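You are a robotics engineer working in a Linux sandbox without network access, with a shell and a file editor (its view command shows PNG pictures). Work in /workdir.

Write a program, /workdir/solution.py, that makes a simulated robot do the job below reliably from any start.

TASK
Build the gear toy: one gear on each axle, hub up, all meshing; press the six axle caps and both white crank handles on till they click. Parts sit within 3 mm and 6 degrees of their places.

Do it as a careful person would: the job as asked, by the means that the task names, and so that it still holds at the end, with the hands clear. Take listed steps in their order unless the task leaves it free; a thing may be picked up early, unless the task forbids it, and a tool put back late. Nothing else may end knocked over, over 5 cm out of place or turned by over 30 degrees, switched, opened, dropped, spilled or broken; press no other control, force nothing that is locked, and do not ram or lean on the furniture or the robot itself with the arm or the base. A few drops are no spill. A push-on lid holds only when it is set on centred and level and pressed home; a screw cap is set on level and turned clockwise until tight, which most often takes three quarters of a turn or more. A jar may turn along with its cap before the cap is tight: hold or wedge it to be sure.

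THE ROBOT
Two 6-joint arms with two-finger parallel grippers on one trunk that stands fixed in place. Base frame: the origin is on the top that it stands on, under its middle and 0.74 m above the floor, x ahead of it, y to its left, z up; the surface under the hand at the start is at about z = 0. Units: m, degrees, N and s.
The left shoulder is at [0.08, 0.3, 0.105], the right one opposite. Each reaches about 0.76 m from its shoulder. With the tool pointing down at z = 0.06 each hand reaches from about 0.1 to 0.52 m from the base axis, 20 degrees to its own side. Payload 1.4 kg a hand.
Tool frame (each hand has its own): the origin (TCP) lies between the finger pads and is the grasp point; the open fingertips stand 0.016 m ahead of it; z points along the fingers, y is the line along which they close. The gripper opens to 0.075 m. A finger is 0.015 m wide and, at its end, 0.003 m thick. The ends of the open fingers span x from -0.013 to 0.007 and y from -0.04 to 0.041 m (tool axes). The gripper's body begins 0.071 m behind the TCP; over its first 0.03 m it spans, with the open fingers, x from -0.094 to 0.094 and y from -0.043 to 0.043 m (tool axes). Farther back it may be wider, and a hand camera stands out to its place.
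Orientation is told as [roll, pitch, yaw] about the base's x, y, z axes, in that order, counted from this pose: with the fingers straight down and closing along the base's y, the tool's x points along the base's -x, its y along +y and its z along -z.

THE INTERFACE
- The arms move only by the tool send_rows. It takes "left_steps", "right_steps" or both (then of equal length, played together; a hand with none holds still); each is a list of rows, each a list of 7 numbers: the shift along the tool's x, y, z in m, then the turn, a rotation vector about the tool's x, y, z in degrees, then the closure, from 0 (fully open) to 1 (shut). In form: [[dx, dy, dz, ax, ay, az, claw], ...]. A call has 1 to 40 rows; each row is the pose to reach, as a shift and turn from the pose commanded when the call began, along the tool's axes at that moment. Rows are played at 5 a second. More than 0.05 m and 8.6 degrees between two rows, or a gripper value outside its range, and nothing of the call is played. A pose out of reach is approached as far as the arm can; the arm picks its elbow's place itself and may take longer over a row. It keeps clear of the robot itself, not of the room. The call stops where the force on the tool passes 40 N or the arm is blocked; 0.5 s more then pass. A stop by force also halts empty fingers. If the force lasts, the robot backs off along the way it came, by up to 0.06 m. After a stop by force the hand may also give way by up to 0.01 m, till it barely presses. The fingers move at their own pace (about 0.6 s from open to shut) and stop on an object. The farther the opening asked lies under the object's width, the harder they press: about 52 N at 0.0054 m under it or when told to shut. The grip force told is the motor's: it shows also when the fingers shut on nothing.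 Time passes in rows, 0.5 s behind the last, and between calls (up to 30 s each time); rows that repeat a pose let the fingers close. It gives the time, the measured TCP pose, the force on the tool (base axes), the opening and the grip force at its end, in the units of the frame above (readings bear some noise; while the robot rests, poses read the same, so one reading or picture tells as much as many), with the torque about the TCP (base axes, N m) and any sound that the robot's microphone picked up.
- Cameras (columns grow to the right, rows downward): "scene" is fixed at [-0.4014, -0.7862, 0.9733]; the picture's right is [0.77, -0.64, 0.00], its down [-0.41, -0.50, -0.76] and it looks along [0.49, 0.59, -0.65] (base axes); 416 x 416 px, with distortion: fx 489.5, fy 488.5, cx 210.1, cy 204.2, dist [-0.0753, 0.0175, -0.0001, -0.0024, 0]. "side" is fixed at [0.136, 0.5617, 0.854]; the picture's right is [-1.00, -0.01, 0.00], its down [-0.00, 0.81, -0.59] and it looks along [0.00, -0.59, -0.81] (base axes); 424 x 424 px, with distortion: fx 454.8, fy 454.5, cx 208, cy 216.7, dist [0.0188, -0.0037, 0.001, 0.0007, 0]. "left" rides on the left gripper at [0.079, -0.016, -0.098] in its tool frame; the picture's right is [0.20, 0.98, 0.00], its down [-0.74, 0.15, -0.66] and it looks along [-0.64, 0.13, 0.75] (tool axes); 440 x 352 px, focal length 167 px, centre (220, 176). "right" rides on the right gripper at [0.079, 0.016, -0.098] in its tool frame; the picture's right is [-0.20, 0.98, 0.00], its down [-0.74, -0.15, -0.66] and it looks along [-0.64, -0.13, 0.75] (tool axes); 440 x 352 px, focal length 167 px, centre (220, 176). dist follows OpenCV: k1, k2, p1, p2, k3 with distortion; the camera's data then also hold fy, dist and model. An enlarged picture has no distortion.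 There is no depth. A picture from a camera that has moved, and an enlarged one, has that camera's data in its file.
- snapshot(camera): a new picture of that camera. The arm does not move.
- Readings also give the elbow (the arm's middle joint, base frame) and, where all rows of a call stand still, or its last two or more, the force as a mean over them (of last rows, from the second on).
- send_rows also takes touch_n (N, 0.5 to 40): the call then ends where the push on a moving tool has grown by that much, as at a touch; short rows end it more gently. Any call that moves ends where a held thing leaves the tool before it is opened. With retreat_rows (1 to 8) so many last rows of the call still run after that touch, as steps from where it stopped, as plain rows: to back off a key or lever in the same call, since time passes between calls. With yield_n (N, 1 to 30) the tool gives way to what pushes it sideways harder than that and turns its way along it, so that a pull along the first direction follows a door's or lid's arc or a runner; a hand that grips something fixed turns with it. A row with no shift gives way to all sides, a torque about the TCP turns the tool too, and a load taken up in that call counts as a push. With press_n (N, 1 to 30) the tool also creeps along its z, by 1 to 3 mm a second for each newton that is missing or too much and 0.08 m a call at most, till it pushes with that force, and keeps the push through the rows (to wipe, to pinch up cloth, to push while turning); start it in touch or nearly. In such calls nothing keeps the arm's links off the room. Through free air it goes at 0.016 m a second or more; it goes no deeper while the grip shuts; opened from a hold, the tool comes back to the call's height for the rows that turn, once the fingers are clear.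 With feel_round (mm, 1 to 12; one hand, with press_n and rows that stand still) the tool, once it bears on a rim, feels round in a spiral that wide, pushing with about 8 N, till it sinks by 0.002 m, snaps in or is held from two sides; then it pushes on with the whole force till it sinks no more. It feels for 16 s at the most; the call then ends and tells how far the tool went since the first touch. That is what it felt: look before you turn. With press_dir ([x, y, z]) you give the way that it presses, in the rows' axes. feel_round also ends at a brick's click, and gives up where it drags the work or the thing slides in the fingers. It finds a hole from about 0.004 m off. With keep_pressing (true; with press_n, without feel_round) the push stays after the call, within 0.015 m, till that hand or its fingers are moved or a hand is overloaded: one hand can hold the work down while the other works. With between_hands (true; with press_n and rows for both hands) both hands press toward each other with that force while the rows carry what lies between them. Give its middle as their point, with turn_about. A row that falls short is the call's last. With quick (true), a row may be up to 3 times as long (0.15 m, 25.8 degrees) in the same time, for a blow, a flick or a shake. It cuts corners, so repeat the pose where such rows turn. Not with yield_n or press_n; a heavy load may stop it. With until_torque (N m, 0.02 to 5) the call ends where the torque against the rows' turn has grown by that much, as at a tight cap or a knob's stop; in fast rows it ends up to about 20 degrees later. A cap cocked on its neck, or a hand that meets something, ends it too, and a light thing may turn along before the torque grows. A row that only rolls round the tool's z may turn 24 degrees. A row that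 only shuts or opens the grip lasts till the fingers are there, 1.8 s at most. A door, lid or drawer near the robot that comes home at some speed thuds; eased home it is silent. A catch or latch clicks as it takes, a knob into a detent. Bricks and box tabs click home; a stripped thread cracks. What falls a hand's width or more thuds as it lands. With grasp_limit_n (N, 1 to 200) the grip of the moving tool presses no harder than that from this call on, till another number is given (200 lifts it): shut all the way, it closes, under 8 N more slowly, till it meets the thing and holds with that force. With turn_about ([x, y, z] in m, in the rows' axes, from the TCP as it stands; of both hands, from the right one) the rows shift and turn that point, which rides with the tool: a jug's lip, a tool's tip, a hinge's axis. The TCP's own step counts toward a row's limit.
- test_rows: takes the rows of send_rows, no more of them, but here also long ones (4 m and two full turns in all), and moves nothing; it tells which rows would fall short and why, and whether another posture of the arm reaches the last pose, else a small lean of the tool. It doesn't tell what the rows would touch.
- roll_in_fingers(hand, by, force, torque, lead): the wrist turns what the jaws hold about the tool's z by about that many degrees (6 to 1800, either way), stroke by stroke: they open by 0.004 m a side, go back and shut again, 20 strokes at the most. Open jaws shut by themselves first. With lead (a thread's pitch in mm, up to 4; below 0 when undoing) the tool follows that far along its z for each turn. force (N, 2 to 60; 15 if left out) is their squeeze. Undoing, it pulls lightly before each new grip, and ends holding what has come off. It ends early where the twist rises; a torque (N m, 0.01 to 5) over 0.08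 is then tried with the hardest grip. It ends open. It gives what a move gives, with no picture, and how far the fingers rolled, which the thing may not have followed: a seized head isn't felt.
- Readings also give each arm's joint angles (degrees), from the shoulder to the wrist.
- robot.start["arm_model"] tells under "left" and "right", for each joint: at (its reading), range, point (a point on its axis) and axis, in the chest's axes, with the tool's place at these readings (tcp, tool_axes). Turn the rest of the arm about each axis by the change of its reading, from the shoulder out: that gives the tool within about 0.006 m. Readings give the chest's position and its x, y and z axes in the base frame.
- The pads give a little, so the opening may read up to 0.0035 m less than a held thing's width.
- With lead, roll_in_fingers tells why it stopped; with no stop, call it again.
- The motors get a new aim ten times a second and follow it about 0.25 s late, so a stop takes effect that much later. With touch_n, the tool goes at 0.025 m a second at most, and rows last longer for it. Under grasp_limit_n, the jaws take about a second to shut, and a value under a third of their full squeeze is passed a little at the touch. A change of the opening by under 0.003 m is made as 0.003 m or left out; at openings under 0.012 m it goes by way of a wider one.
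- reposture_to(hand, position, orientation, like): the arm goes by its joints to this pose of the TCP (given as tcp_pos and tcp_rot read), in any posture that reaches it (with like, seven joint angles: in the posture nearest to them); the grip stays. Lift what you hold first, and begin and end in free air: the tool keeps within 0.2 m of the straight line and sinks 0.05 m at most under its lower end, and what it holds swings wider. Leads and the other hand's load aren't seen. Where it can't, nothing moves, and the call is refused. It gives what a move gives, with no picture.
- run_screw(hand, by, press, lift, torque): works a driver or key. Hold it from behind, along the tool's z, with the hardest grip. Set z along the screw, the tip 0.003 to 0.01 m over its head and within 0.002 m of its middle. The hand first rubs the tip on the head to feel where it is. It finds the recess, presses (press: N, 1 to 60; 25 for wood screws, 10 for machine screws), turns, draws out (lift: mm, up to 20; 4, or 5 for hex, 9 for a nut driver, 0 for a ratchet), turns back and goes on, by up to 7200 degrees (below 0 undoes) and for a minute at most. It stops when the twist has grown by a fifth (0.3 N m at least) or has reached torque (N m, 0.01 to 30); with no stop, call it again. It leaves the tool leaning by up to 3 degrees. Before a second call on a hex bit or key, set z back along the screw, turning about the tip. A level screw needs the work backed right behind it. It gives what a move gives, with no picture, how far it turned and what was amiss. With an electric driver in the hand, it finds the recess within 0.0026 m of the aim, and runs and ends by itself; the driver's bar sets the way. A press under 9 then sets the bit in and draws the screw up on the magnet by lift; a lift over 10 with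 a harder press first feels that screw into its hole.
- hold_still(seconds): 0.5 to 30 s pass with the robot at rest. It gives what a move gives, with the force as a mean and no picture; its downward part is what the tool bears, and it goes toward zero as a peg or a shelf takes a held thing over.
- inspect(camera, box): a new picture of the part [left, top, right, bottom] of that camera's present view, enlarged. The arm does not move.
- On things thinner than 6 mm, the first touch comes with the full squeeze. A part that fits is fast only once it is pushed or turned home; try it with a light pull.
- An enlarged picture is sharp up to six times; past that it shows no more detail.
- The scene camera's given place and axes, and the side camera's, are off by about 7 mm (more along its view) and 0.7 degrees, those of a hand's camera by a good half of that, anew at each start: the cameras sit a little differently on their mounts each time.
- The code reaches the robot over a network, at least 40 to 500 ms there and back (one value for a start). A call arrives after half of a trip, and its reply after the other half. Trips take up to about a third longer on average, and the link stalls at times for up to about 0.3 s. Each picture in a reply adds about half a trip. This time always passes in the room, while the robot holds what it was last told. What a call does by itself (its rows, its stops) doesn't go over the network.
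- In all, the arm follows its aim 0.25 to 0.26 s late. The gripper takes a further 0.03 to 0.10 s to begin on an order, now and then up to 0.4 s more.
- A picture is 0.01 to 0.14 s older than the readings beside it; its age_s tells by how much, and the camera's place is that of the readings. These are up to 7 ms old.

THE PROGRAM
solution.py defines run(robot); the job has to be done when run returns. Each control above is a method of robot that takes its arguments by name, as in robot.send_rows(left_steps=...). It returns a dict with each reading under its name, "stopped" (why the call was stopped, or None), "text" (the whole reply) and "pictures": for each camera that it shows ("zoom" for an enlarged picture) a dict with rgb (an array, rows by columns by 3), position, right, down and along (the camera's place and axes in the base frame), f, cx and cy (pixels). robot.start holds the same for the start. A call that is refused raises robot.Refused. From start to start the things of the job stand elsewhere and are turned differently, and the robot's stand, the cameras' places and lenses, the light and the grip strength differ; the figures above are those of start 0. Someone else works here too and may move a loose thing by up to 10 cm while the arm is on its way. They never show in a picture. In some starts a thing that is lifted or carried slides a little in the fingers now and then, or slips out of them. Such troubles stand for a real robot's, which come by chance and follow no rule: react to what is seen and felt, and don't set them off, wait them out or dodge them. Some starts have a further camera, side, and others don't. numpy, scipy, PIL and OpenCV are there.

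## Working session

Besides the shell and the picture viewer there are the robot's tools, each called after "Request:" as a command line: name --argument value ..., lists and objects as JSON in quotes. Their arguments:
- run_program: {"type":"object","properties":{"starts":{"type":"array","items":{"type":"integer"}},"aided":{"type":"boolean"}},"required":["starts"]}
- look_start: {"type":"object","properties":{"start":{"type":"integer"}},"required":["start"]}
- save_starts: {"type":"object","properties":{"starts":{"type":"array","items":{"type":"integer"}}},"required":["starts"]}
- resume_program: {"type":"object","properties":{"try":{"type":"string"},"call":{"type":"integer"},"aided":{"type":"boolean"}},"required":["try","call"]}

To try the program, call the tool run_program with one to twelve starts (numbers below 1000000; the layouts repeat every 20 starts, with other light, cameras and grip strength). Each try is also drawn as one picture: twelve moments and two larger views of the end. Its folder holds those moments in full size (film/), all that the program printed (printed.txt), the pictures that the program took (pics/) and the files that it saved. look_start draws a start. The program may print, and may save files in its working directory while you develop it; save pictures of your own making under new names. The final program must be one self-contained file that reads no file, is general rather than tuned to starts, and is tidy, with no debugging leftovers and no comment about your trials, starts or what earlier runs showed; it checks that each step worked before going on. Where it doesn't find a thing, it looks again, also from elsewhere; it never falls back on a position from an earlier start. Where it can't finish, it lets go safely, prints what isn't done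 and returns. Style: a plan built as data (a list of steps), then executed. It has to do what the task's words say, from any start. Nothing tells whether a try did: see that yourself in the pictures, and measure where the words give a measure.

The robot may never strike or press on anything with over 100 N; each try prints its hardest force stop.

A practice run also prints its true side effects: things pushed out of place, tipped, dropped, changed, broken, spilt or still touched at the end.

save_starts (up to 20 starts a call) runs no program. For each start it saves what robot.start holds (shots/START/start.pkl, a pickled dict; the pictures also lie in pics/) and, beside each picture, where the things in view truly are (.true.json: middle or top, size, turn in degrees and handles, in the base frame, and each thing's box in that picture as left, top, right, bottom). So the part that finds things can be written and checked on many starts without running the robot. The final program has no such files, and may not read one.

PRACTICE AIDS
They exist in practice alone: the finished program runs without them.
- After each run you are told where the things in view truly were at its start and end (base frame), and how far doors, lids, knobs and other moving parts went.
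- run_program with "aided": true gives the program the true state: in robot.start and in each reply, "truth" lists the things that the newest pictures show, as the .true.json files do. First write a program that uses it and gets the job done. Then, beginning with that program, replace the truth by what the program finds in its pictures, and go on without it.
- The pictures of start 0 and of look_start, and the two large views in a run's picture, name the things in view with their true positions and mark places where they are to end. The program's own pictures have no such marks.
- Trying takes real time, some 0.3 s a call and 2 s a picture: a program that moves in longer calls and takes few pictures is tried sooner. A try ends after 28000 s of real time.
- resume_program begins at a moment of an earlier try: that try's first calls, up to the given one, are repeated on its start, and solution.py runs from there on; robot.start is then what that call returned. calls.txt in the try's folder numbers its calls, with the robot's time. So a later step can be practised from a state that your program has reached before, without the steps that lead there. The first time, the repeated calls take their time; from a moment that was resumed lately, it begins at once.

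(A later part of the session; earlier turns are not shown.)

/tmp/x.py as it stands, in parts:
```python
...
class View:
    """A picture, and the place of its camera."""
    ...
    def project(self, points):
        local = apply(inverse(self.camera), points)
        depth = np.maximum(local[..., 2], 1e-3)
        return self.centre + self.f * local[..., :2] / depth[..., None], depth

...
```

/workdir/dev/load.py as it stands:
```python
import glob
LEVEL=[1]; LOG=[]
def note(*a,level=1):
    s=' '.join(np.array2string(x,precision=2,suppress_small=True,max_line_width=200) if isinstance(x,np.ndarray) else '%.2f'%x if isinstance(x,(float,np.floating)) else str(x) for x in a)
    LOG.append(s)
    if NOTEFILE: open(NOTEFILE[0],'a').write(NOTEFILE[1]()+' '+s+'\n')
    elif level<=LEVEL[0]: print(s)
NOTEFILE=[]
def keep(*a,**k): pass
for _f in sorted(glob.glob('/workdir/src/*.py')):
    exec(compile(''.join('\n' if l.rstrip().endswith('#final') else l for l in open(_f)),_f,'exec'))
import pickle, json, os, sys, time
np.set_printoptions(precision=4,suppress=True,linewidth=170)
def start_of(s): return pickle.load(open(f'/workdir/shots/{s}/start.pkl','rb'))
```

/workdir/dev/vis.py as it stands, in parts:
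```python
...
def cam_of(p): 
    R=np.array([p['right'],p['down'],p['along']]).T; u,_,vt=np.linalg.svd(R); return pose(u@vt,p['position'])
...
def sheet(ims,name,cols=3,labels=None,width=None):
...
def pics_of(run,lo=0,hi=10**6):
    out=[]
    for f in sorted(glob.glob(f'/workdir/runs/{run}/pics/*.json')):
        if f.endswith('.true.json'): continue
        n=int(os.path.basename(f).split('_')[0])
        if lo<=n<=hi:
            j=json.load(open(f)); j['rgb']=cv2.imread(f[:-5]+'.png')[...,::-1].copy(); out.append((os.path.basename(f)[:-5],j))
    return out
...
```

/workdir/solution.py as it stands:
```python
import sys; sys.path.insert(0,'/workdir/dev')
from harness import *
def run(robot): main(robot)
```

Request:
run_program --starts '[54,41,42,45,46,47,50,57,59,75,69,61]' --aided true

```text
start 54: the program ran to its end; ended at 1069 s after 845 calls; force stops 0; side effects: none; picture: runs/019_start54/film.png
truly, at the start (base frame, m): gear toy base middle [0.34, -0.04, 0.037], turned -90.0 degrees; toy gear middle [0.488, -0.272, 0.02], turned 67.0 degrees; toy gear middle [0.275, 0.17, 0.022], turned -40.0 degrees; toy gear middle [0.335, -0.258, 0.022], turned 95.0 degrees; toy gear middle [0.485, 0.209, 0.02], turned 115.0 degrees; toy gear middle [0.246, -0.374, 0.022], turned 135.0 degrees; toy gear middle [0.272, 0.325, 0.022], turned 177.0 degrees; axle cap middle [0.133, 0.097, 0.007], turned 121.0 degrees; axle cap middle [0.229, -0.238, 0.016], turned 92.0 degrees; axle cap middle [0.151, -0.123, 0.007], turned 79.0 degrees; axle cap middle [0.156, -0.033, 0.011], turned -13.0 degrees; axle cap middle [0.206, -0.201, 0.016], turned -172.0 degrees; axle cap middle [0.198, -0.056, 0.016], turned -150.0 degrees; crank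 handle middle [0.453, -0.148, 0.016], turned 97.0 degrees; crank handle middle [0.469, -0.113, 0.016], turned -178.0 degrees; folded red t-shirt middle [0.28, 0.485, 0.031], turned -89.0 degrees
truly, at the end (base frame, m): gear toy base middle [0.34, -0.04, 0.037], turned -90.0 degrees; toy gear middle [0.352, 0.069, 0.044], turned 89.0 degrees; toy gear middle [0.327, 0.023, 0.044], turned -60.0 degrees; toy gear middle [0.344, -0.014, 0.044], turned 125.0 degrees; toy gear middle [0.322, -0.067, 0.044], turned 83.0 degrees; toy gear middle [0.345, -0.114, 0.044], turned -171.0 degrees; toy gear middle [0.325, -0.157, 0.044], turned 115.0 degrees; axle cap middle [0.322, -0.066, 0.065], turned 80.0 degrees; axle cap middle [0.345, -0.114, 0.065], turned 116.0 degrees; axle cap middle [0.327, 0.023, 0.065], turned 126.0 degrees; axle cap middle [0.352, 0.07, 0.065], turned -64.0 degrees; axle cap middle [0.344, -0.014, 0.065], turned 177.0 degrees; axle cap middle [0.324, -0.157, 0.065], turned -172.0 degrees; crank handle middle [0.325, -0.046, 0.065], turned 144.0 degrees; crank handle middle [0.352, 0.091, 0.065], turned 163.0 degrees; folded red t-shirt middle [0.28, 0.485, 0.031], turned -89.0 degrees
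result 11111111111111 troubles 0 cpu 87

start 41: the program ran to its end; ended at 1069 s after 819 calls; force stops 0; side effects: none; picture: runs/019_start41/film.png
truly, at the start (base frame, m): gear toy base middle [0.34, 0.06, 0.037], turned -90.0 degrees; toy gear middle [0.441, -0.235, 0.022], turned 127.0 degrees; toy gear middle [0.314, 0.266, 0.022], turned 39.0 degrees; toy gear middle [0.275, -0.16, 0.022], turned 10.0 degrees; toy gear middle [0.389, 0.414, 0.022], turned -179.0 degrees; toy gear middle [0.338, -0.34, 0.018], turned -152.0 degrees; toy gear middle [0.27, 0.365, 0.022], turned -126.0 degrees; axle cap middle [0.199, 0.261, 0.016], turned 77.0 degrees; axle cap middle [0.125, 0.219, 0.007], turned 30.0 degrees; axle cap middle [0.125, 0.015, 0.007], turned 161.0 degrees; axle cap middle [0.232, -0.026, 0.016], turned 88.0 degrees; axle cap middle [0.183, -0.07, 0.016], turned 43.0 degrees; axle cap middle [0.195, -0.027, 0.016], turned -141.0 degrees; crank handle middle [0.464, 0.065, 0.016], turned 20.0 degrees; crank handle middle [0.543, 0.0, 0.007], turned -3.0 degrees; blue t-shirt middle [0.314, -0.483, 0.032], its own corners (two of the hem, then the upper outer ends) [[0.309, -0.404, 0.001], [0.319, -0.476, 0.001], [0.216, -0.533, 0.001], [0.391, -0.428, 0.001]], the middle of its top edge [0.292, -0.567, 0.005], 20% lying open
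truly, at the end (base frame, m): gear toy base middle [0.34, 0.06, 0.037], turned -90.0 degrees; toy gear middle [0.352, 0.17, 0.044], turned -155.0 degrees; toy gear middle [0.327, 0.123, 0.044], turned 30.0 degrees; toy gear middle [0.344, 0.086, 0.044], turned 35.0 degrees; toy gear middle [0.323, 0.033, 0.044], turned 126.0 degrees; toy gear middle [0.346, -0.014, 0.044], turned -62.0 degrees; toy gear middle [0.325, -0.057, 0.044], turned 167.0 degrees; axle cap middle [0.327, 0.123, 0.065], turned 25.0 degrees; axle cap middle [0.352, 0.17, 0.065], turned -96.0 degrees; axle cap middle [0.346, -0.014, 0.065], turned 131.0 degrees; axle cap middle [0.344, 0.086, 0.065], turned 108.0 degrees; axle cap middle [0.324, -0.057, 0.065], turned 41.0 degrees; axle cap middle [0.322, 0.033, 0.065], turned -112.0 degrees; crank handle middle [0.31, 0.051, 0.065], turned -128.0 degrees; crank handle middle [0.333, 0.161, 0.065], turned 128.0 degrees; blue t-shirt middle [0.314, -0.483, 0.032], its own corners (two of the hem, then the upper outer ends) [[0.309, -0.404, 0.001], [0.319, -0.476, 0.001], [0.216, -0.533, 0.001], [0.391, -0.428, 0.001]], the middle of its top edge [0.292, -0.567, 0.005], 20% lying open
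result 11111111111111 troubles 2 cpu 100

start 42: the program ran to its end; ended at 1194 s after 934 calls; force stops 0; side effects: none; picture: runs/019_start42/film.png
truly, at the start (base frame, m): gear toy base middle [0.34, -0.04, 0.037], turned -90.0 degrees; toy gear middle [0.489, -0.3, 0.02], turned -95.0 degrees; toy gear middle [0.3, 0.161, 0.022], turned -153.0 degrees; toy gear middle [0.275, -0.26, 0.022], turned 10.0 degrees; toy gear middle [0.401, 0.282, 0.022], turned 91.0 degrees; toy gear middle [0.231, -0.359, 0.022], turned 111.0 degrees; toy gear middle [0.284, 0.322, 0.022], turned -12.0 degrees; axle cap middle [0.189, 0.095, 0.016], turned 175.0 degrees; axle cap middle [0.221, 0.229, 0.016], turned -83.0 degrees; axle cap middle [0.185, -0.113, 0.016], turned 30.0 degrees; axle cap middle [0.203, -0.053, 0.016], turned -32.0 degrees; axle cap middle [0.24, -0.078, 0.016], turned -75.0 degrees; axle cap middle [0.157, -0.204, 0.012], turned 89.0 degrees; crank handle middle [0.547, 0.035, 0.007], turned -179.0 degrees; crank handle middle [0.435, 0.099, 0.016], turned -132.0 degrees; folded red t-shirt middle [0.28, 0.485, 0.031], turned -89.0 degrees
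truly, at the end (base frame, m): gear toy base middle [0.34, -0.04, 0.037], turned -90.0 degrees; toy gear middle [0.351, 0.07, 0.044], turned -77.0 degrees; toy gear middle [0.327, 0.023, 0.044], turned -148.0 degrees; toy gear middle [0.343, -0.014, 0.044], turned 33.0 degrees; toy gear middle [0.322, -0.067, 0.044], turned 86.0 degrees; toy gear middle [0.345, -0.114, 0.044], turned 116.0 degrees; toy gear middle [0.324, -0.157, 0.044], turned -89.0 degrees; axle cap middle [0.345, -0.114, 0.065], turned 138.0 degrees; axle cap middle [0.351, 0.069, 0.065], turned -61.0 degrees; axle cap middle [0.322, -0.067, 0.065], turned 13.0 degrees; axle cap middle [0.343, -0.014, 0.065], turned -59.0 degrees; axle cap middle [0.324, -0.157, 0.065], turned -95.0 degrees; axle cap middle [0.327, 0.023, 0.065], turned -126.0 degrees; crank handle middle [0.356, 0.049, 0.065], turned 34.0 degrees; crank handle middle [0.323, -0.045, 0.065], turned 116.0 degrees; folded red t-shirt middle [0.28, 0.485, 0.031], turned -89.0 degrees
result 11111111111111 troubles 1 cpu 114

start 45: the program ran to its end; ended at 1274 s after 878 calls; force stops 0; side effects: none; picture: runs/019_start45/film.png
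truly, at the start (base frame, m): gear toy base middle [0.34, -0.04, 0.037], turned -90.0 degrees; toy gear middle [0.416, -0.387, 0.022], turned 11.0 degrees; toy gear middle [0.482, -0.018, 0.02], turned -127.0 degrees; toy gear middle [0.404, -0.259, 0.022], turned 10.0 degrees; toy gear middle [0.483, 0.224, 0.02], turned 173.0 degrees; toy gear middle [0.241, -0.396, 0.022], turned 169.0 degrees; toy gear middle [0.354, 0.304, 0.022], turned 151.0 degrees; axle cap middle [0.184, 0.193, 0.016], turned -33.0 degrees; axle cap middle [0.111, 0.086, 0.007], turned 145.0 degrees; axle cap middle [0.134, -0.12, 0.007], turned -112.0 degrees; axle cap middle [0.241, -0.136, 0.016], turned -103.0 degrees; axle cap middle [0.195, -0.005, 0.016], turned 110.0 degrees; axle cap middle [0.2, -0.195, 0.016], turned -71.0 degrees; crank handle middle [0.491, 0.143, 0.011], turned -72.0 degrees; crank handle middle [0.465, -0.122, 0.016], turned -178.0 degrees; folded red t-shirt middle [0.28, 0.485, 0.031], turned -89.0 degrees
truly, at the end (base frame, m): gear toy base middle [0.34, -0.04, 0.037], turned -90.0 degrees; toy gear middle [0.352, 0.07, 0.044], turned 87.0 degrees; toy gear middle [0.327, 0.023, 0.044], turned -149.0 degrees; toy gear middle [0.344, -0.014, 0.044], turned 34.0 degrees; toy gear middle [0.323, -0.067, 0.044], turned 126.0 degrees; toy gear middle [0.346, -0.114, 0.044], turned -135.0 degrees; toy gear middle [0.324, -0.157, 0.044], turned 91.0 degrees; axle cap middle [0.327, 0.023, 0.065], turned -2.0 degrees; axle cap middle [0.344, -0.014, 0.065], turned 174.0 degrees; axle cap middle [0.352, 0.07, 0.065], turned -110.0 degrees; axle cap middle [0.345, -0.114, 0.065], turned -125.0 degrees; axle cap middle [0.324, -0.157, 0.065], turned 69.0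 degrees; axle cap middle [0.322, -0.066, 0.065], turned -101.0 degrees; crank handle middle [0.353, 0.091, 0.065], turned -15.0 degrees; crank handle middle [0.31, -0.049, 0.065], turned -157.0 degrees; folded red t-shirt middle [0.28, 0.485, 0.031], turned -89.0 degrees
result 11111111111111 troubles 0 cpu 117

start 46: the program ran to its end; ended at 1064 s after 796 calls; force stops 0; side effects: none; picture: runs/019_start46/film.png
truly, at the start (base frame, m): gear toy base middle [0.39, 0.01, 0.037], turned -90.0 degrees; toy gear middle [0.469, -0.282, 0.022], turned -127.0 degrees; toy gear middle [0.524, 0.147, 0.022], turned 98.0 degrees; toy gear middle [0.515, -0.166, 0.022], turned -120.0 degrees; toy gear middle [0.425, 0.339, 0.022], turned 86.0 degrees; toy gear middle [0.282, -0.295, 0.022], turned -162.0 degrees; toy gear middle [0.33, 0.324, 0.022], turned -82.0 degrees; axle cap middle [0.217, 0.117, 0.016], turned 10.0 degrees; axle cap middle [0.217, 0.244, 0.016], turned 156.0 degrees; axle cap middle [0.222, -0.156, 0.016], turned 70.0 degrees; axle cap middle [0.159, -0.003, 0.007], turned -102.0 degrees; axle cap middle [0.203, 0.032, 0.007], turned -120.0 degrees; axle cap middle [0.157, -0.12, 0.007], turned 101.0 degrees; crank handle middle [0.566, -0.063, 0.007], turned 154.0 degrees; crank handle middle [0.508, 0.045, 0.016], turned 70.0 degrees; blue t-shirt middle [0.364, -0.533, 0.032], its own corners (two of the hem, then the upper outer ends) [[0.359, -0.454, 0.001], [0.369, -0.526, 0.001], [0.266, -0.583, 0.001], [0.441, -0.478, 0.001]], the middle of its top edge [0.342, -0.617, 0.005], 20% lying open
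truly, at the end (base frame, m): gear toy base middle [0.39, 0.01, 0.037], turned -90.0 degrees; toy gear middle [0.402, 0.12, 0.044], turned -98.0 degrees; toy gear middle [0.377, 0.073, 0.044], turned 76.0 degrees; toy gear middle [0.394, 0.036, 0.044], turned -79.0 degrees; toy gear middle [0.372, -0.017, 0.044], turned -18.0 degrees; toy gear middle [0.395, -0.064, 0.044], turned -124.0 degrees; toy gear middle [0.374, -0.108, 0.044], turned -144.0 degrees; axle cap middle [0.393, 0.036, 0.065], turned -20.0 degrees; axle cap middle [0.377, 0.073, 0.065], turned 118.0 degrees; axle cap middle [0.374, -0.108, 0.065], turned 60.0 degrees; axle cap middle [0.372, -0.017, 0.065], turned -128.0 degrees; axle cap middle [0.402, 0.119, 0.065], turned -94.0 degrees; axle cap middle [0.395, -0.064, 0.065], turned 71.0 degrees; crank handle middle [0.399, 0.098, 0.065], turned 155.0 degrees; crank handle middle [0.392, -0.023, 0.065], turned 151.0 degrees; folded red t-shirt middle [0.33, 0.535, 0.031], turned -89.0 degrees
result 11111111111111 troubles 0 cpu 88

start 47: the program ran to its end; ended at 945 s after 815 calls; force stops 0; side effects: none; picture: runs/019_start47/film.png
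truly, at the start (base frame, m): gear toy base middle [0.34, 0.01, 0.037], turned -90.0 degrees; toy gear middle [0.396, -0.288, 0.022], turned 119.0 degrees; toy gear middle [0.275, 0.22, 0.022], turned -40.0 degrees; toy gear middle [0.467, -0.192, 0.022], turned 179.0 degrees; toy gear middle [0.395, 0.367, 0.022], turned -79.0 degrees; toy gear middle [0.283, -0.314, 0.022], turned 7.0 degrees; toy gear middle [0.398, 0.244, 0.022], turned -146.0 degrees; axle cap middle [0.125, 0.066, 0.007], turned 17.0 degrees; axle cap middle [0.196, 0.27, 0.016], turned 72.0 degrees; axle cap middle [0.183, 0.015, 0.016], turned -57.0 degrees; axle cap middle [0.089, -0.049, 0.007], turned 38.0 degrees; axle cap middle [0.221, 0.054, 0.016], turned 95.0 degrees; axle cap middle [0.151, -0.123, 0.007], turned 23.0 degrees; crank handle middle [0.532, 0.203, 0.007], turned 5.0 degrees; crank handle middle [0.497, 0.055, 0.007], turned -14.0 degrees; blue t-shirt middle [0.314, -0.533, 0.032], its own corners (two of the hem, then the upper outer ends) [[0.309, -0.454, 0.001], [0.319, -0.526, 0.001], [0.216, -0.583, 0.001], [0.391, -0.478, 0.001]], the middle of its top edge [0.292, -0.617, 0.005], 20% lying open
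truly, at the end (base frame, m): gear toy base middle [0.34, 0.01, 0.037], turned -90.0 degrees; toy gear middle [0.352, 0.12, 0.044], turned -173.0 degrees; toy gear middle [0.327, 0.073, 0.044], turned -61.0 degrees; toy gear middle [0.344, 0.036, 0.044], turned -142.0 degrees; toy gear middle [0.323, -0.016, 0.044], turned 167.0 degrees; toy gear middle [0.346, -0.064, 0.044], turned 48.0 degrees; toy gear middle [0.324, -0.107, 0.044], turned 167.0 degrees; axle cap middle [0.345, -0.064, 0.065], turned -24.0 degrees; axle cap middle [0.343, 0.036, 0.065], turned -21.0 degrees; axle cap middle [0.324, -0.107, 0.065], turned -87.0 degrees; axle cap middle [0.352, 0.12, 0.065], turned -123.0 degrees; axle cap middle [0.322, -0.016, 0.065], turned 107.0 degrees; axle cap middle [0.327, 0.073, 0.065], turned 81.0 degrees; crank handle middle [0.302, -0.011, 0.065], turned 61.0 degrees; crank handle middle [0.331, 0.117, 0.065], turned -35.0 degrees; blue t-shirt middle [0.314, -0.533, 0.032], its own corners (two of the hem, then the upper outer ends) [[0.309, -0.454, 0.001], [0.319, -0.526, 0.001], [0.216, -0.583, 0.001], [0.391, -0.478, 0.001]], the middle of its top edge [0.292, -0.617, 0.005], 20% lying open
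result 11111111111111 troubles 0 cpu 98

start 50: the program ran to its end; ended at 1074 s after 826 calls; force stops 0; side effects: none; picture: runs/019_start50/film.png
truly, at the start (base frame, m): gear toy base middle [0.342, -0.031, 0.037], turned -90.0 degrees; toy gear middle [0.397, -0.266, 0.022], turned -90.0 degrees; toy gear middle [0.451, 0.107, 0.022], turned 161.0 degrees; toy gear middle [0.277, -0.251, 0.022], turned 10.0 degrees; toy gear middle [0.453, 0.274, 0.022], turned 61.0 degrees; toy gear middle [0.276, -0.328, 0.022], turned 119.0 degrees; toy gear middle [0.314, 0.202, 0.022], turned 64.0 degrees; axle cap middle [0.153, 0.092, 0.007], turned -127.0 degrees; axle cap middle [0.231, 0.261, 0.016], turned 79.0 degrees; axle cap middle [0.193, -0.069, 0.016], turned 69.0 degrees; axle cap middle [0.132, -0.111, 0.007], turned 13.0 degrees; axle cap middle [0.233, -0.07, 0.016], turned 82.0 degrees; axle cap middle [0.216, -0.212, 0.016], turned -19.0 degrees; crank handle middle [0.459, 0.179, 0.016], turned 43.0 degrees; crank handle middle [0.493, -0.1, 0.007], turned 17.0 degrees; folded red t-shirt middle [0.28, 0.485, 0.031], turned -89.0 degrees
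truly, at the end (base frame, m): gear toy base middle [0.342, -0.031, 0.037], turned -90.0 degrees; toy gear middle [0.353, 0.079, 0.044], turned -76.0 degrees; toy gear middle [0.329, 0.032, 0.044], turned 122.0 degrees; toy gear middle [0.346, -0.005, 0.044], turned 36.0 degrees; toy gear middle [0.324, -0.057, 0.044], turned -14.0 degrees; toy gear middle [0.347, -0.105, 0.044], turned 156.0 degrees; toy gear middle [0.326, -0.149, 0.044], turned 14.0 degrees; axle cap middle [0.354, 0.078, 0.065], turned -101.0 degrees; axle cap middle [0.329, 0.032, 0.065], turned 78.0 degrees; axle cap middle [0.347, -0.105, 0.065], turned 56.0 degrees; axle cap middle [0.326, -0.149, 0.065], turned -39.0 degrees; axle cap middle [0.345, -0.005, 0.065], turned 103.0 degrees; axle cap middle [0.324, -0.058, 0.065], turned 30.0 degrees; crank handle middle [0.358, 0.058, 0.065], turned 115.0 degrees; crank handle middle [0.345, -0.063, 0.065], turned -96.0 degrees; folded red t-shirt middle [0.28, 0.485, 0.031], turned -89.0 degrees
result 11111111111111 troubles 0 cpu 100

start 57: the program ran to its end; ended at 1071 s after 847 calls; force stops 0; side effects: none; picture: runs/019_start57/film.png
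truly, at the start (base frame, m): gear toy base middle [0.403, -0.08, 0.037], turned -90.0 degrees; toy gear middle [0.486, -0.369, 0.022], turned -3.0 degrees; toy gear middle [0.34, 0.131, 0.022], turned -40.0 degrees; toy gear middle [0.383, -0.292, 0.022], turned -94.0 degrees; toy gear middle [0.477, 0.25, 0.022], turned 168.0 degrees; toy gear middle [0.329, -0.508, 0.013], turned -179.0 degrees; toy gear middle [0.363, 0.261, 0.022], turned 77.0 degrees; axle cap middle [0.146, 0.036, 0.007], turned 45.0 degrees; axle cap middle [0.161, -0.03, 0.007], turned 65.0 degrees; axle cap middle [0.255, -0.093, 0.016], turned -4.0 degrees; axle cap middle [0.301, -0.171, 0.016], turned -69.0 degrees; axle cap middle [0.156, -0.126, 0.007], turned -106.0 degrees; axle cap middle [0.168, -0.188, 0.007], turned 153.0 degrees; crank handle middle [0.491, -0.088, 0.016], turned 86.0 degrees; crank handle middle [0.508, -0.295, 0.016], turned -77.0 degrees; folded red t-shirt middle [0.33, 0.435, 0.031], turned -89.0 degrees
truly, at the end (base frame, m): gear toy base middle [0.403, -0.08, 0.037], turned -90.0 degrees; toy gear middle [0.416, 0.029, 0.044], turned 71.0 degrees; toy gear middle [0.391, -0.017, 0.044], turned -65.0 degrees; toy gear middle [0.407, -0.054, 0.044], turned -55.0 degrees; toy gear middle [0.386, -0.107, 0.044], turned 129.0 degrees; toy gear middle [0.408, -0.154, 0.044], turned -135.0 degrees; toy gear middle [0.387, -0.197, 0.044], turned 38.0 degrees; axle cap middle [0.391, -0.017, 0.065], turned 16.0 degrees; axle cap middle [0.386, -0.197, 0.065], turned 15.0 degrees; axle cap middle [0.407, -0.054, 0.065], turned -23.0 degrees; axle cap middle [0.385, -0.106, 0.065], turned -73.0 degrees; axle cap middle [0.408, -0.154, 0.065], turned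 -145.0 degrees; axle cap middle [0.416, 0.029, 0.065], turned -168.0 degrees; crank handle middle [0.423, 0.049, 0.065], turned 123.0 degrees; crank handle middle [0.372, -0.09, 0.065], turned 147.0 degrees; folded red t-shirt middle [0.33, 0.435, 0.031], turned -89.0 degrees
result 11111111111111 troubles 1 cpu 92

start 59: the program ran to its end; ended at 1471 s after 1114 calls; force stops 0; side effects: none; picture: runs/019_start59/film.png
truly, at the start (base frame, m): gear toy base middle [0.34, 0.06, 0.037], turned -90.0 degrees; toy gear middle [0.379, -0.273, 0.022], turned -59.0 degrees; toy gear middle [0.275, 0.27, 0.022], turned -40.0 degrees; toy gear middle [0.275, -0.16, 0.022], turned 10.0 degrees; toy gear middle [0.445, 0.3, 0.022], turned -8.0 degrees; toy gear middle [0.243, -0.315, 0.022], turned -4.0 degrees; toy gear middle [0.349, 0.407, 0.022], turned -107.0 degrees; axle cap middle [0.188, 0.324, 0.016], turned 30.0 degrees; axle cap middle [0.111, 0.129, 0.007], turned 10.0 degrees; axle cap middle [0.22, -0.114, 0.016], turned -176.0 degrees; axle cap middle [0.104, 0.008, 0.007], turned -64.0 degrees; axle cap middle [0.192, 0.098, 0.016], turned 157.0 degrees; axle cap middle [0.154, -0.013, 0.007], turned 101.0 degrees; crank handle middle [0.465, 0.184, 0.016], turned 177.0 degrees; crank handle middle [0.463, -0.148, 0.015], turned -112.0 degrees; blue t-shirt middle [0.314, -0.483, 0.032], its own corners (two of the hem, then the upper outer ends) [[0.309, -0.404, 0.001], [0.319, -0.476, 0.001], [0.216, -0.533, 0.001], [0.391, -0.428, 0.001]], the middle of its top edge [0.292, -0.567, 0.005], 20% lying open
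truly, at the end (base frame, m): gear toy base middle [0.34, 0.06, 0.037], turned -90.0 degrees; toy gear middle [0.351, 0.17, 0.044], turned 11.0 degrees; toy gear middle [0.327, 0.123, 0.044], turned -64.0 degrees; toy gear middle [0.344, 0.087, 0.044], turned 36.0 degrees; toy gear middle [0.322, 0.034, 0.044], turned -52.0 degrees; toy gear middle [0.345, -0.014, 0.044], turned 83.0 degrees; toy gear middle [0.324, -0.058, 0.044], turned -168.0 degrees; axle cap middle [0.352, 0.17, 0.065], turned -47.0 degrees; axle cap middle [0.345, -0.014, 0.065], turned 27.0 degrees; axle cap middle [0.327, 0.123, 0.065], turned -139.0 degrees; axle cap middle [0.322, 0.034, 0.065], turned 27.0 degrees; axle cap middle [0.324, -0.057, 0.065], turned 122.0 degrees; axle cap middle [0.344, 0.086, 0.065], turned 120.0 degrees; crank handle middle [0.335, 0.017, 0.065], turned 112.0 degrees; crank handle middle [0.372, 0.174, 0.065], turned -95.0 degrees; blue t-shirt middle [0.314, -0.483, 0.032], its own corners (two of the hem, then the upper outer ends) [[0.309, -0.404, 0.001], [0.319, -0.476, 0.001], [0.216, -0.533, 0.001], [0.391, -0.428, 0.001]], the middle of its top edge [0.292, -0.567, 0.005], 20% lying open
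result 11111111111111 troubles 0 cpu 146

start 75: the program ran to its end; ended at 1340 s after 1104 calls; force stops 0; side effects: none; picture: runs/019_start75/film.png
truly, at the start (base frame, m): gear toy base middle [0.389, 0.069, 0.037], turned -91.0 degrees; toy gear middle [0.423, -0.259, 0.022], turned 25.0 degrees; toy gear middle [0.327, 0.279, 0.022], turned -41.0 degrees; toy gear middle [0.32, -0.15, 0.022], turned 9.0 degrees; toy gear middle [0.515, 0.376, 0.022], turned 166.0 degrees; toy gear middle [0.302, -0.292, 0.022], turned 15.0 degrees; toy gear middle [0.326, 0.415, 0.022], turned -128.0 degrees; axle cap middle [0.243, 0.271, 0.016], turned 86.0 degrees; axle cap middle [0.182, 0.221, 0.007], turned -1.0 degrees; axle cap middle [0.192, -0.047, 0.009], turned 81.0 degrees; axle cap middle [0.183, -0.015, 0.007], turned -43.0 degrees; axle cap middle [0.255, -0.013, 0.016], turned -26.0 degrees; axle cap middle [0.28, 0.029, 0.016], turned -76.0 degrees; crank handle middle [0.397, 0.275, 0.016], turned -30.0 degrees; crank handle middle [0.533, -0.039, 0.007], turned 1.0 degrees; blue t-shirt middle [0.364, -0.483, 0.032], its own corners (two of the hem, then the upper outer ends) [[0.359, -0.404, 0.001], [0.369, -0.476, 0.001], [0.266, -0.533, 0.001], [0.441, -0.428, 0.001]], the middle of its top edge [0.342, -0.567, 0.005], 20% lying open
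truly, at the end (base frame, m): gear toy base middle [0.389, 0.069, 0.037], turned -91.0 degrees; toy gear middle [0.402, 0.178, 0.044], turned 74.0 degrees; toy gear middle [0.377, 0.132, 0.044], turned -72.0 degrees; toy gear middle [0.392, 0.094, 0.044], turned 37.0 degrees; toy gear middle [0.371, 0.042, 0.044], turned 123.0 degrees; toy gear middle [0.393, -0.005, 0.044], turned 45.0 degrees; toy gear middle [0.371, -0.048, 0.044], turned 166.0 degrees; axle cap middle [0.371, 0.043, 0.065], turned 33.0 degrees; axle cap middle [0.377, 0.132, 0.065], turned -177.0 degrees; axle cap middle [0.393, 0.095, 0.065], turned 6.0 degrees; axle cap middle [0.402, 0.178, 0.065], turned 152.0 degrees; axle cap middle [0.393, -0.005, 0.065], turned -5.0 degrees; axle cap middle [0.371, -0.048, 0.065], turned -95.0 degrees; crank handle middle [0.359, 0.06, 0.065], turned -109.0 degrees; crank handle middle [0.408, 0.199, 0.065], turned -95.0 degrees; blue t-shirt middle [0.364, -0.483, 0.032], its own corners (two of the hem, then the upper outer ends) [[0.359, -0.404, 0.001], [0.369, -0.476, 0.001], [0.266, -0.533, 0.001], [0.441, -0.428, 0.001]], the middle of its top edge [0.342, -0.567, 0.005], 20% lying open
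result 11111111111111 troubles 2 cpu 195

start 69: the program ran to its end; ended at 1079 s after 859 calls; force stops 0; side effects: none; picture: runs/019_start69/film.png
truly, at the start (base frame, m): gear toy base middle [0.354, -0.01, 0.037], turned 92.0 degrees; toy gear middle [0.462, -0.334, 0.022], turned -176.0 degrees; toy gear middle [0.484, 0.137, 0.019], turned 32.0 degrees; toy gear middle [0.275, -0.26, 0.022], turned 10.0 degrees; toy gear middle [0.452, 0.224, 0.022], turned -93.0 degrees; toy gear middle [0.29, -0.358, 0.022], turned -67.0 degrees; toy gear middle [0.329, 0.27, 0.022], turned 108.0 degrees; axle cap middle [0.189, 0.218, 0.016], turned 98.0 degrees; axle cap middle [0.199, 0.142, 0.016], turned 60.0 degrees; axle cap middle [0.197, -0.113, 0.016], turned -91.0 degrees; axle cap middle [0.097, -0.054, 0.007], turned -169.0 degrees; axle cap middle [0.137, -0.05, 0.007], turned 135.0 degrees; axle cap middle [0.053, -0.105, 0.007], turned 57.0 degrees; crank handle middle [0.484, -0.092, 0.007], turned 0.0 degrees; crank handle middle [0.469, -0.231, 0.015], turned -85.0 degrees; folded red t-shirt middle [0.28, 0.485, 0.031], turned -89.0 degrees
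truly, at the end (base frame, m): gear toy base middle [0.354, -0.01, 0.037], turned 92.0 degrees; toy gear middle [0.346, -0.12, 0.044], turned -133.0 degrees; toy gear middle [0.369, -0.072, 0.044], turned -12.0 degrees; toy gear middle [0.351, -0.036, 0.044], turned 39.0 degrees; toy gear middle [0.371, 0.018, 0.044], turned -101.0 degrees; toy gear middle [0.346, 0.064, 0.044], turned 14.0 degrees; toy gear middle [0.365, 0.108, 0.044], turned 67.0 degrees; axle cap middle [0.37, 0.017, 0.065], turned 47.0 degrees; axle cap middle [0.365, 0.108, 0.065], turned 80.0 degrees; axle cap middle [0.346, 0.064, 0.065], turned -60.0 degrees; axle cap middle [0.369, -0.072, 0.065], turned -139.0 degrees; axle cap middle [0.346, -0.12, 0.065], turned -34.0 degrees; axle cap middle [0.351, -0.036, 0.065], turned 76.0 degrees; crank handle middle [0.332, -0.135, 0.065], turned -74.0 degrees; crank handle middle [0.366, -0.003, 0.065], turned -63.0 degrees; folded red t-shirt middle [0.28, 0.485, 0.031], turned -89.0 degrees
result 11111111111111 troubles 1 cpu 120

start 61: the program ran to its end; ended at 1125 s after 881 calls; force stops 0; side effects: none; picture: runs/019_start61/film.png
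truly, at the start (base frame, m): gear toy base middle [0.34, 0.06, 0.037], turned -90.0 degrees; toy gear middle [0.441, -0.235, 0.022], turned 127.0 degrees; toy gear middle [0.314, 0.266, 0.022], turned 39.0 degrees; toy gear middle [0.275, -0.16, 0.022], turned 10.0 degrees; toy gear middle [0.389, 0.414, 0.022], turned -179.0 degrees; toy gear middle [0.338, -0.34, 0.018], turned -152.0 degrees; toy gear middle [0.27, 0.365, 0.022], turned -126.0 degrees; axle cap middle [0.199, 0.261, 0.016], turned 77.0 degrees; axle cap middle [0.125, 0.219, 0.007], turned 30.0 degrees; axle cap middle [0.125, 0.015, 0.007], turned 161.0 degrees; axle cap middle [0.232, -0.026, 0.016], turned 88.0 degrees; axle cap middle [0.183, -0.07, 0.016], turned 43.0 degrees; axle cap middle [0.195, -0.027, 0.016], turned -141.0 degrees; crank handle middle [0.464, 0.065, 0.016], turned 20.0 degrees; crank handle middle [0.543, 0.0, 0.007], turned -3.0 degrees; blue t-shirt middle [0.314, -0.483, 0.032], its own corners (two of the hem, then the upper outer ends) [[0.309, -0.404, 0.001], [0.319, -0.476, 0.001], [0.216, -0.533, 0.001], [0.391, -0.428, 0.001]], the middle of its top edge [0.292, -0.567, 0.005], 20% lying open
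truly, at the end (base frame, m): gear toy base middle [0.34, 0.06, 0.037], turned -90.0 degrees; toy gear middle [0.352, 0.17, 0.044], turned -151.0 degrees; toy gear middle [0.327, 0.123, 0.044], turned 26.0 degrees; toy gear middle [0.344, 0.087, 0.044], turned 38.0 degrees; toy gear middle [0.323, 0.033, 0.044], turned 123.0 degrees; toy gear middle [0.346, -0.014, 0.044], turned -61.0 degrees; toy gear middle [0.325, -0.057, 0.044], turned 166.0 degrees; axle cap middle [0.344, 0.086, 0.065], turned 32.0 degrees; axle cap middle [0.352, 0.17, 0.065], turned 88.0 degrees; axle cap middle [0.324, -0.057, 0.065], turned 118.0 degrees; axle cap middle [0.323, 0.034, 0.065], turned 107.0 degrees; axle cap middle [0.327, 0.123, 0.065], turned 78.0 degrees; axle cap middle [0.346, -0.014, 0.065], turned -155.0 degrees; crank handle middle [0.311, 0.051, 0.065], turned -124.0 degrees; crank handle middle [0.333, 0.159, 0.065], turned 132.0 degrees; blue t-shirt middle [0.314, -0.483, 0.032], its own corners (two of the hem, then the upper outer ends) [[0.309, -0.404, 0.001], [0.319, -0.476, 0.001], [0.216, -0.533, 0.001], [0.391, -0.428, 0.001]], the middle of its top edge [0.292, -0.567, 0.005], 20% lying open
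result 11111111111111 troubles 1 cpu 111
```

```bash
cd /workdir; cp dev/final_018.py solution.py; cd runs; grep -E "TROUBLE|STOP|shove" 019_start*/notes.txt | sed 's/019_start//; s/.notes.txt//' | cut -c1-230; for s in 59 75; do ls 019_start$s/ck | tr '\n' ' ' | sed 's/.pkl//g'; echo; done; grep -E "found|route" 019_start59/notes.txt | cut -c1-150 | tail -34
```

```text
41: 396   490 TROUBLE axle cap at axle 1 the axle cap is no longer where it was
41: 603   734 TROUBLE axle cap at axle 6 the left hand finds no way to go on
42: 540   690 TROUBLE axle cap at axle 5 the axle cap is no longer where it was
46: 617   787  shove [ 2.03 -0.68  8.08]
50: 605   740  shove [ 1.19 -1.64  8.65]
57: 572   696 TROUBLE axle cap at axle 6 the axle cap is no longer where it was
59: 557   759  shove [ 3.75 -1.02  7.73]
61: 293   353 TROUBLE blue gear at axle 4 the blue gear is no longer where it was
69: 777   953  shove [-0.68  0.34  9.29]
69: 780   959 TROUBLE crank handle at axle 6 the fingers do not get down around the crank handle
69: 800   997  shove [-1.45 -0.46  6.37]
75: 679   797 TROUBLE axle cap at axle 5 the axle cap is no longer where it was
75: 879  1088 TROUBLE crank handle at axle 3 the crank handle is no longer where it was
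75:1042  1254  shove [-1.3   0.49 11.6 ]
0062_calibrated 0172_step0 0212_step1 0253_step2 0293_step3 0325_step4 0364_step5 0410_step6 0451_step7 0489_step8 0543_step9 0583_step10 0628_step11 0908_step12 1004_step13 1110_end 
0062_calibrated 0182_step0 0217_step1 0256_step2 0301_step3 0342_step4 0379_step5 0416_step6 0455_step7 0490_step8 0533_step9 0641_step10 0787_step11 0873_step12 0960_step13 1100_end 
  78   103 found crank handle [ 464.3  -151.15   13.79] [-0.87  0.49  0.03]
  80   103 found crank handle [465.31 182.61  14.15] [ 1.   -0.04  0.02]
  81   103 found green gear [446.54 300.44  19.5 ] [ 0. -0.  1.]
  82   103 found purple gear [349.42 405.99  20.87] [ 0.01 -0.    1.  ]
  90   116 found blue gear [ 276.44 -164.09   20.31] [ 0.02 -0.    1.  ]
  92   116 found axle cap [ 225.75 -119.41    1.12] [-0.38 -0.29  0.88]
  95   116 found axle cap [153.83 -16.77   8.02] [ 0.01 -0.01  1.  ]
  96   116 found axle cap [103.09   4.49   7.54] [ 0.01 -0.    1.  ]
  99   116 found axle cap [110.6  124.45   8.28] [ 0.02 -0.01  1.  ]
 112   134 found orange gear [ 243.12 -320.47   21.32] [0.01 0.   1.  ]
 121   144 found red gear [ 381.57 -276.97   19.19] [0.01 0.01 1.  ]
 149   172 found axle cap [191.53  95.36  15.64] [ 0. -0.  1.]
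 164   186 found yellow gear [275.93 269.28  20.81] [ 0.02 -0.    1.  ]
 172   194 route purple gear at axle 1 [1.52  inf] direct [1.52  inf] from [349.42 405.99  20.87] [ 0.01 -0.    1.  ]
 212   261 route orange gear at axle 2 [ inf 1.55] direct [ inf 1.55] from [ 243.12 -320.47   21.32] [0.01 0.   1.  ]
 253   322 route green gear at axle 3 [1.35  inf] direct [1.35  inf] from [446.54 300.44  19.5 ] [ 0. -0.  1.]
 293   379 route blue gear at axle 4 [1.96 1.96] direct [1.96 1.96] from [ 276.44 -164.09   20.31] [ 0.02 -0.    1.  ]
 325   421 route yellow gear at axle 5 [1.29  inf] direct [1.29  inf] from [275.93 269.28  20.81] [ 0.02 -0.    1.  ]
 364   472 route red gear at axle 6 [inf 3.4] direct [inf 3.4] from [ 381.57 -276.97   19.19] [0.01 0.01 1.  ]
 410   540 route axle cap at axle 1 [0.29 0.16] direct [0.29 0.16] from [191.53  95.36  15.64] [ 0. -0.  1.]
 451   597 route axle cap at axle 2 [0.3  0.33] direct [0.3  0.33] from [110.6  124.45   8.28] [ 0.02 -0.01  1.  ]
 489   652 route axle cap at axle 3 [2.15 1.89] direct [2.15 1.89] from [103.09   4.49   7.54] [ 0.01 -0.    1.  ]
 543   732 route axle cap at axle 4 [3.08 3.59] direct [3.08 3.59] from [153.83 -16.77   8.02] [ 0.01 -0.01  1.  ]
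 583   794 route axle cap at axle 5 [inf inf] direct [inf inf] from [ 225.75 -119.41    1.12] [-0.38 -0.29  0.88]
 590   798 found axle cap [ 218.48 -116.31   18.55] [0.   0.01 1.  ]
 590   798 route axle cap at axle 5 [0.09 0.83] direct [0.09 0.83] from [ 218.48 -116.31   18.55] [0.   0.01 1.  ]
 867  1063 found axle cap [190.8  321.52  16.5 ] [0.   0.01 1.  ]
 867  1063 route axle cap at axle 6 [0.17  inf] direct [0.17  inf] from [190.8  321.52  16.5 ] [0.   0.01 1.  ]
 908  1128 route crank handle at axle 3 [11.81   inf] direct [inf inf] from [465.31 182.61  14.15] [ 1.   -0.04  0.02]
 942  1184 route crank handle at axle 3 [7.58 8.09] direct [23.14 20.98] from [206.74 217.75  17.44] [ 0.02 -1.    0.03]
 969  1236 route crank handle at axle 3 [0.28 0.69] direct [0.28 0.69] from [ 218.19 -134.91   32.32] [ 0.01 -0.    1.  ]
1004  1288 route crank handle at axle 6 [19.42 11.72] direct [55.19 46.31] from [ 464.3  -151.15   13.79] [-0.87  0.49  0.03]
1036  1346 route crank handle at axle 6 [7.85 7.46] direct [20.22 27.7 ] from [ 213.1  -227.67   16.42] [-0.01  1.    0.02]
1065  1402 route crank handle at axle 6 [0.1 7.6] direct [0.1 7.6] from [205.95  88.61  32.18] [0.05 0.08 1.  ]
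```

```bash
cd /workdir/runs; awk '$1>=628 && $1<=868' 019_start59/notes.txt | grep -E "examine" | cut -c1-140 | head -30; echo; awk '$1>=62 && $1<=172' 019_start59/notes.txt | grep -E "examine axle" | cut -c1-140; echo; awk '$1>=765 && $1<=805' 019_start69/notes.txt | grep -v -E "settle|examine|flat|TEXT" | cut -c1-170; awk '$1>=1020 && $1<=1050' 019_start75/notes.txt | grep -v -E "settle|examine|flat|TEXT" | cut -c1-170
```

```text
 698   918   examine axle cap 0.34 0.31 [463.15 430.67  16.8 ] [-0.81  0.01 -0.59] False
 700   918   examine axle cap 0.33 0.29 [458.12 430.58  23.97] [-0.78  0.01 -0.63] False
 769   981   examine axle cap 0.27 0.00 [ 215.81 -507.38   17.3 ] [ 0.53 -0.48  0.7 ] False
 805  1009   examine axle cap 0.35 0.00 [ 217.81 -515.35    7.92] [-0.47  0.67 -0.57] False
 807  1009   examine axle cap 0.38 0.28 [ 215.95 -501.84   25.72] [-0.48  0.71 -0.52] False
 867  1063   examine axle cap 0.87 1.27 [190.8  321.52  16.5 ] [0.   0.01 1.  ] True

  70    94   examine axle cap 0.34 0.26 [ 474.82 -312.6    -1.54] [-0.87 -0.   -0.49] False
  92   116   examine axle cap 0.49 0.71 [ 225.75 -119.41    1.12] [-0.38 -0.29  0.88] True
  94   116   examine axle cap 0.36 0.00 [338.1  -55.    21.88] [-0.24  0.97 -0.03] False
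  95   116   examine axle cap 0.77 1.16 [153.83 -16.77   8.02] [ 0.01 -0.01  1.  ] True
  96   116   examine axle cap 0.72 1.04 [103.09   4.49   7.54] [ 0.01 -0.    1.  ] True
  98   116   examine axle cap 0.56 0.00 [335.81 -55.35  29.88] [-0.23  0.97  0.  ] False
  99   116   examine axle cap 0.63 0.94 [110.6  124.45   8.28] [ 0.02 -0.01  1.  ] True
 123   144   examine axle cap 0.40 0.00 [ 228.28 -317.5     0.24] [0.07 1.   0.04] False
 149   172   examine axle cap 0.68 1.09 [191.53  95.36  15.64] [ 0. -0.  1.] True
 151   172   examine axle cap 0.55 0.00 [358.29  84.25  30.23] [0.11 0.99 0.  ] False
 172   194   examine axle cap 0.37 0.00 [365.08 429.69  14.28] [-0.07 -0.14  0.99] False

 767   938  take right [ 23.33   4.66 -21.76] 7.60 22.00 tool z [ 0.06  0.59 -0.81] cost 6.23 sag 1.00
 770   941  take right [-2.53  1.18 -0.69] 0.34 22.00 tool z [ 0.06  0.59 -0.81] cost 6.05 sag 0.75
 775   948  take right [ 0.74 -0.11 -0.41] 0.19 22.00 tool z [ 0.06  0.59 -0.81] cost 6.06 sag 0.75
 777   953  shove [-0.68  0.34  9.29]
 778   955  short 5.82
 779   956  down [-0.22  0.52  5.62]
 780   959 TROUBLE crank handle at axle 6 the fingers do not get down around the crank handle
 782   964 route crank handle at axle 6 [20.01  9.41] direct [  inf 29.22] from [494.09 -92.52   6.1 ] [-0.09 -1.    0.02]
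 789   980  take right [-19.53  -8.54 -27.84] 11.32 22.00 tool z [-0.05  0.59 -0.81] cost 5.54 sag 0.75
 794   987  take right [-0.35  1.57  1.78] 0.42 22.00 tool z [-0.05  0.59 -0.81] cost 4.68 sag 1.00
 798   992  take right [ 0.27  0.27 -0.3 ] 0.13 22.00 tool z [-0.05  0.59 -0.81] cost 4.66 sag 0.75
 800   997  shove [-1.45 -0.46  6.37]
 801   999  down [-0.54 -1.31  0.86]
 802  1001  grip 12.50 53.20
 804  1003   load 0.68 37.50 12.50 [-1.22 -0.11  0.74  0.15 -0.2   0.19]
 805  1003 leave right layover [ 216. -192.    9.] [0. 0. 1.] tool z [-0.4   0.69 -0.61] cost 3.17
1020  1218 found crank handle [531.67 -32.61   5.22] [-0.07 -1.    0.03]
1020  1218 route crank handle at axle 6 [18.73 11.92] direct [  inf 28.06] from [531.67 -32.61   5.22] [-0.07 -1.    0.03]
1028  1234  take right [-30.99  -5.34 -31.92] 4.94 22.00 tool z [ 0.04  0.69 -0.72] cost 5.31 sag 0.75
1031  1237  take right [ 2.16 -0.43  1.55] 0.49 22.00 tool z [ 0.04  0.69 -0.72] cost 5.12 sag 0.75
1036  1244  take right [2.64 0.43 2.3 ] 0.11 22.00 tool z [ 0.04  0.69 -0.72] cost 5.13 sag 0.25
1040  1248  take right [-1.09 -0.11 -1.06] 0.36 22.00 tool z [ 0.04  0.69 -0.72] cost 5.12 sag 0.75
1042  1254  shove [-1.3   0.49 11.6 ]
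1043  1255  short 3.28
1044  1256  down [-0.24  0.81  1.26]
1045  1258  grip 12.20 51.30
1047  1260   load 0.67 34.05 12.20 [-1.39 -0.07  1.01 -0.16 -0.29 -0.15]
1048  1260 leave right layover [252. -96.   9.] [0. 0. 1.] tool z [-0.45  0.54 -0.71] cost 2.57
```

```bash
cd /workdir/dev; cat > t67.py <<'E'
from vis import *
run=sys.argv[1]; P=np.array(eval(sys.argv[2]))*MM; lo,hi=int(sys.argv[3]),int(sys.argv[4])
ims=[];L=[]
for n,j in sorted(pics_of(run,lo,hi),key=lambda x:int(x[0].split('_')[0])):
    if 'zoom' not in n or j['f']<250: continue
    v=View(j,cam_of(j)); px,d=v.project(P)[:2]; px=px.ravel()
    if (P-v.eye)@v.camera[:3,2]>0 and 0<px[0]<v.size[0] and 0<px[1]<v.size[1]:
        im=v.rgb.copy(); cv2.circle(im,tuple(int(x) for x in px),45,(0,255,255),1); ims.append(im); L.append(n[:-5])
print(len(ims)); sheet(ims[:15],'a',5,L[:15],width=320)
E
python t67.py 019_start59 "[188,324,16]" 60 930
```

```text
7
```

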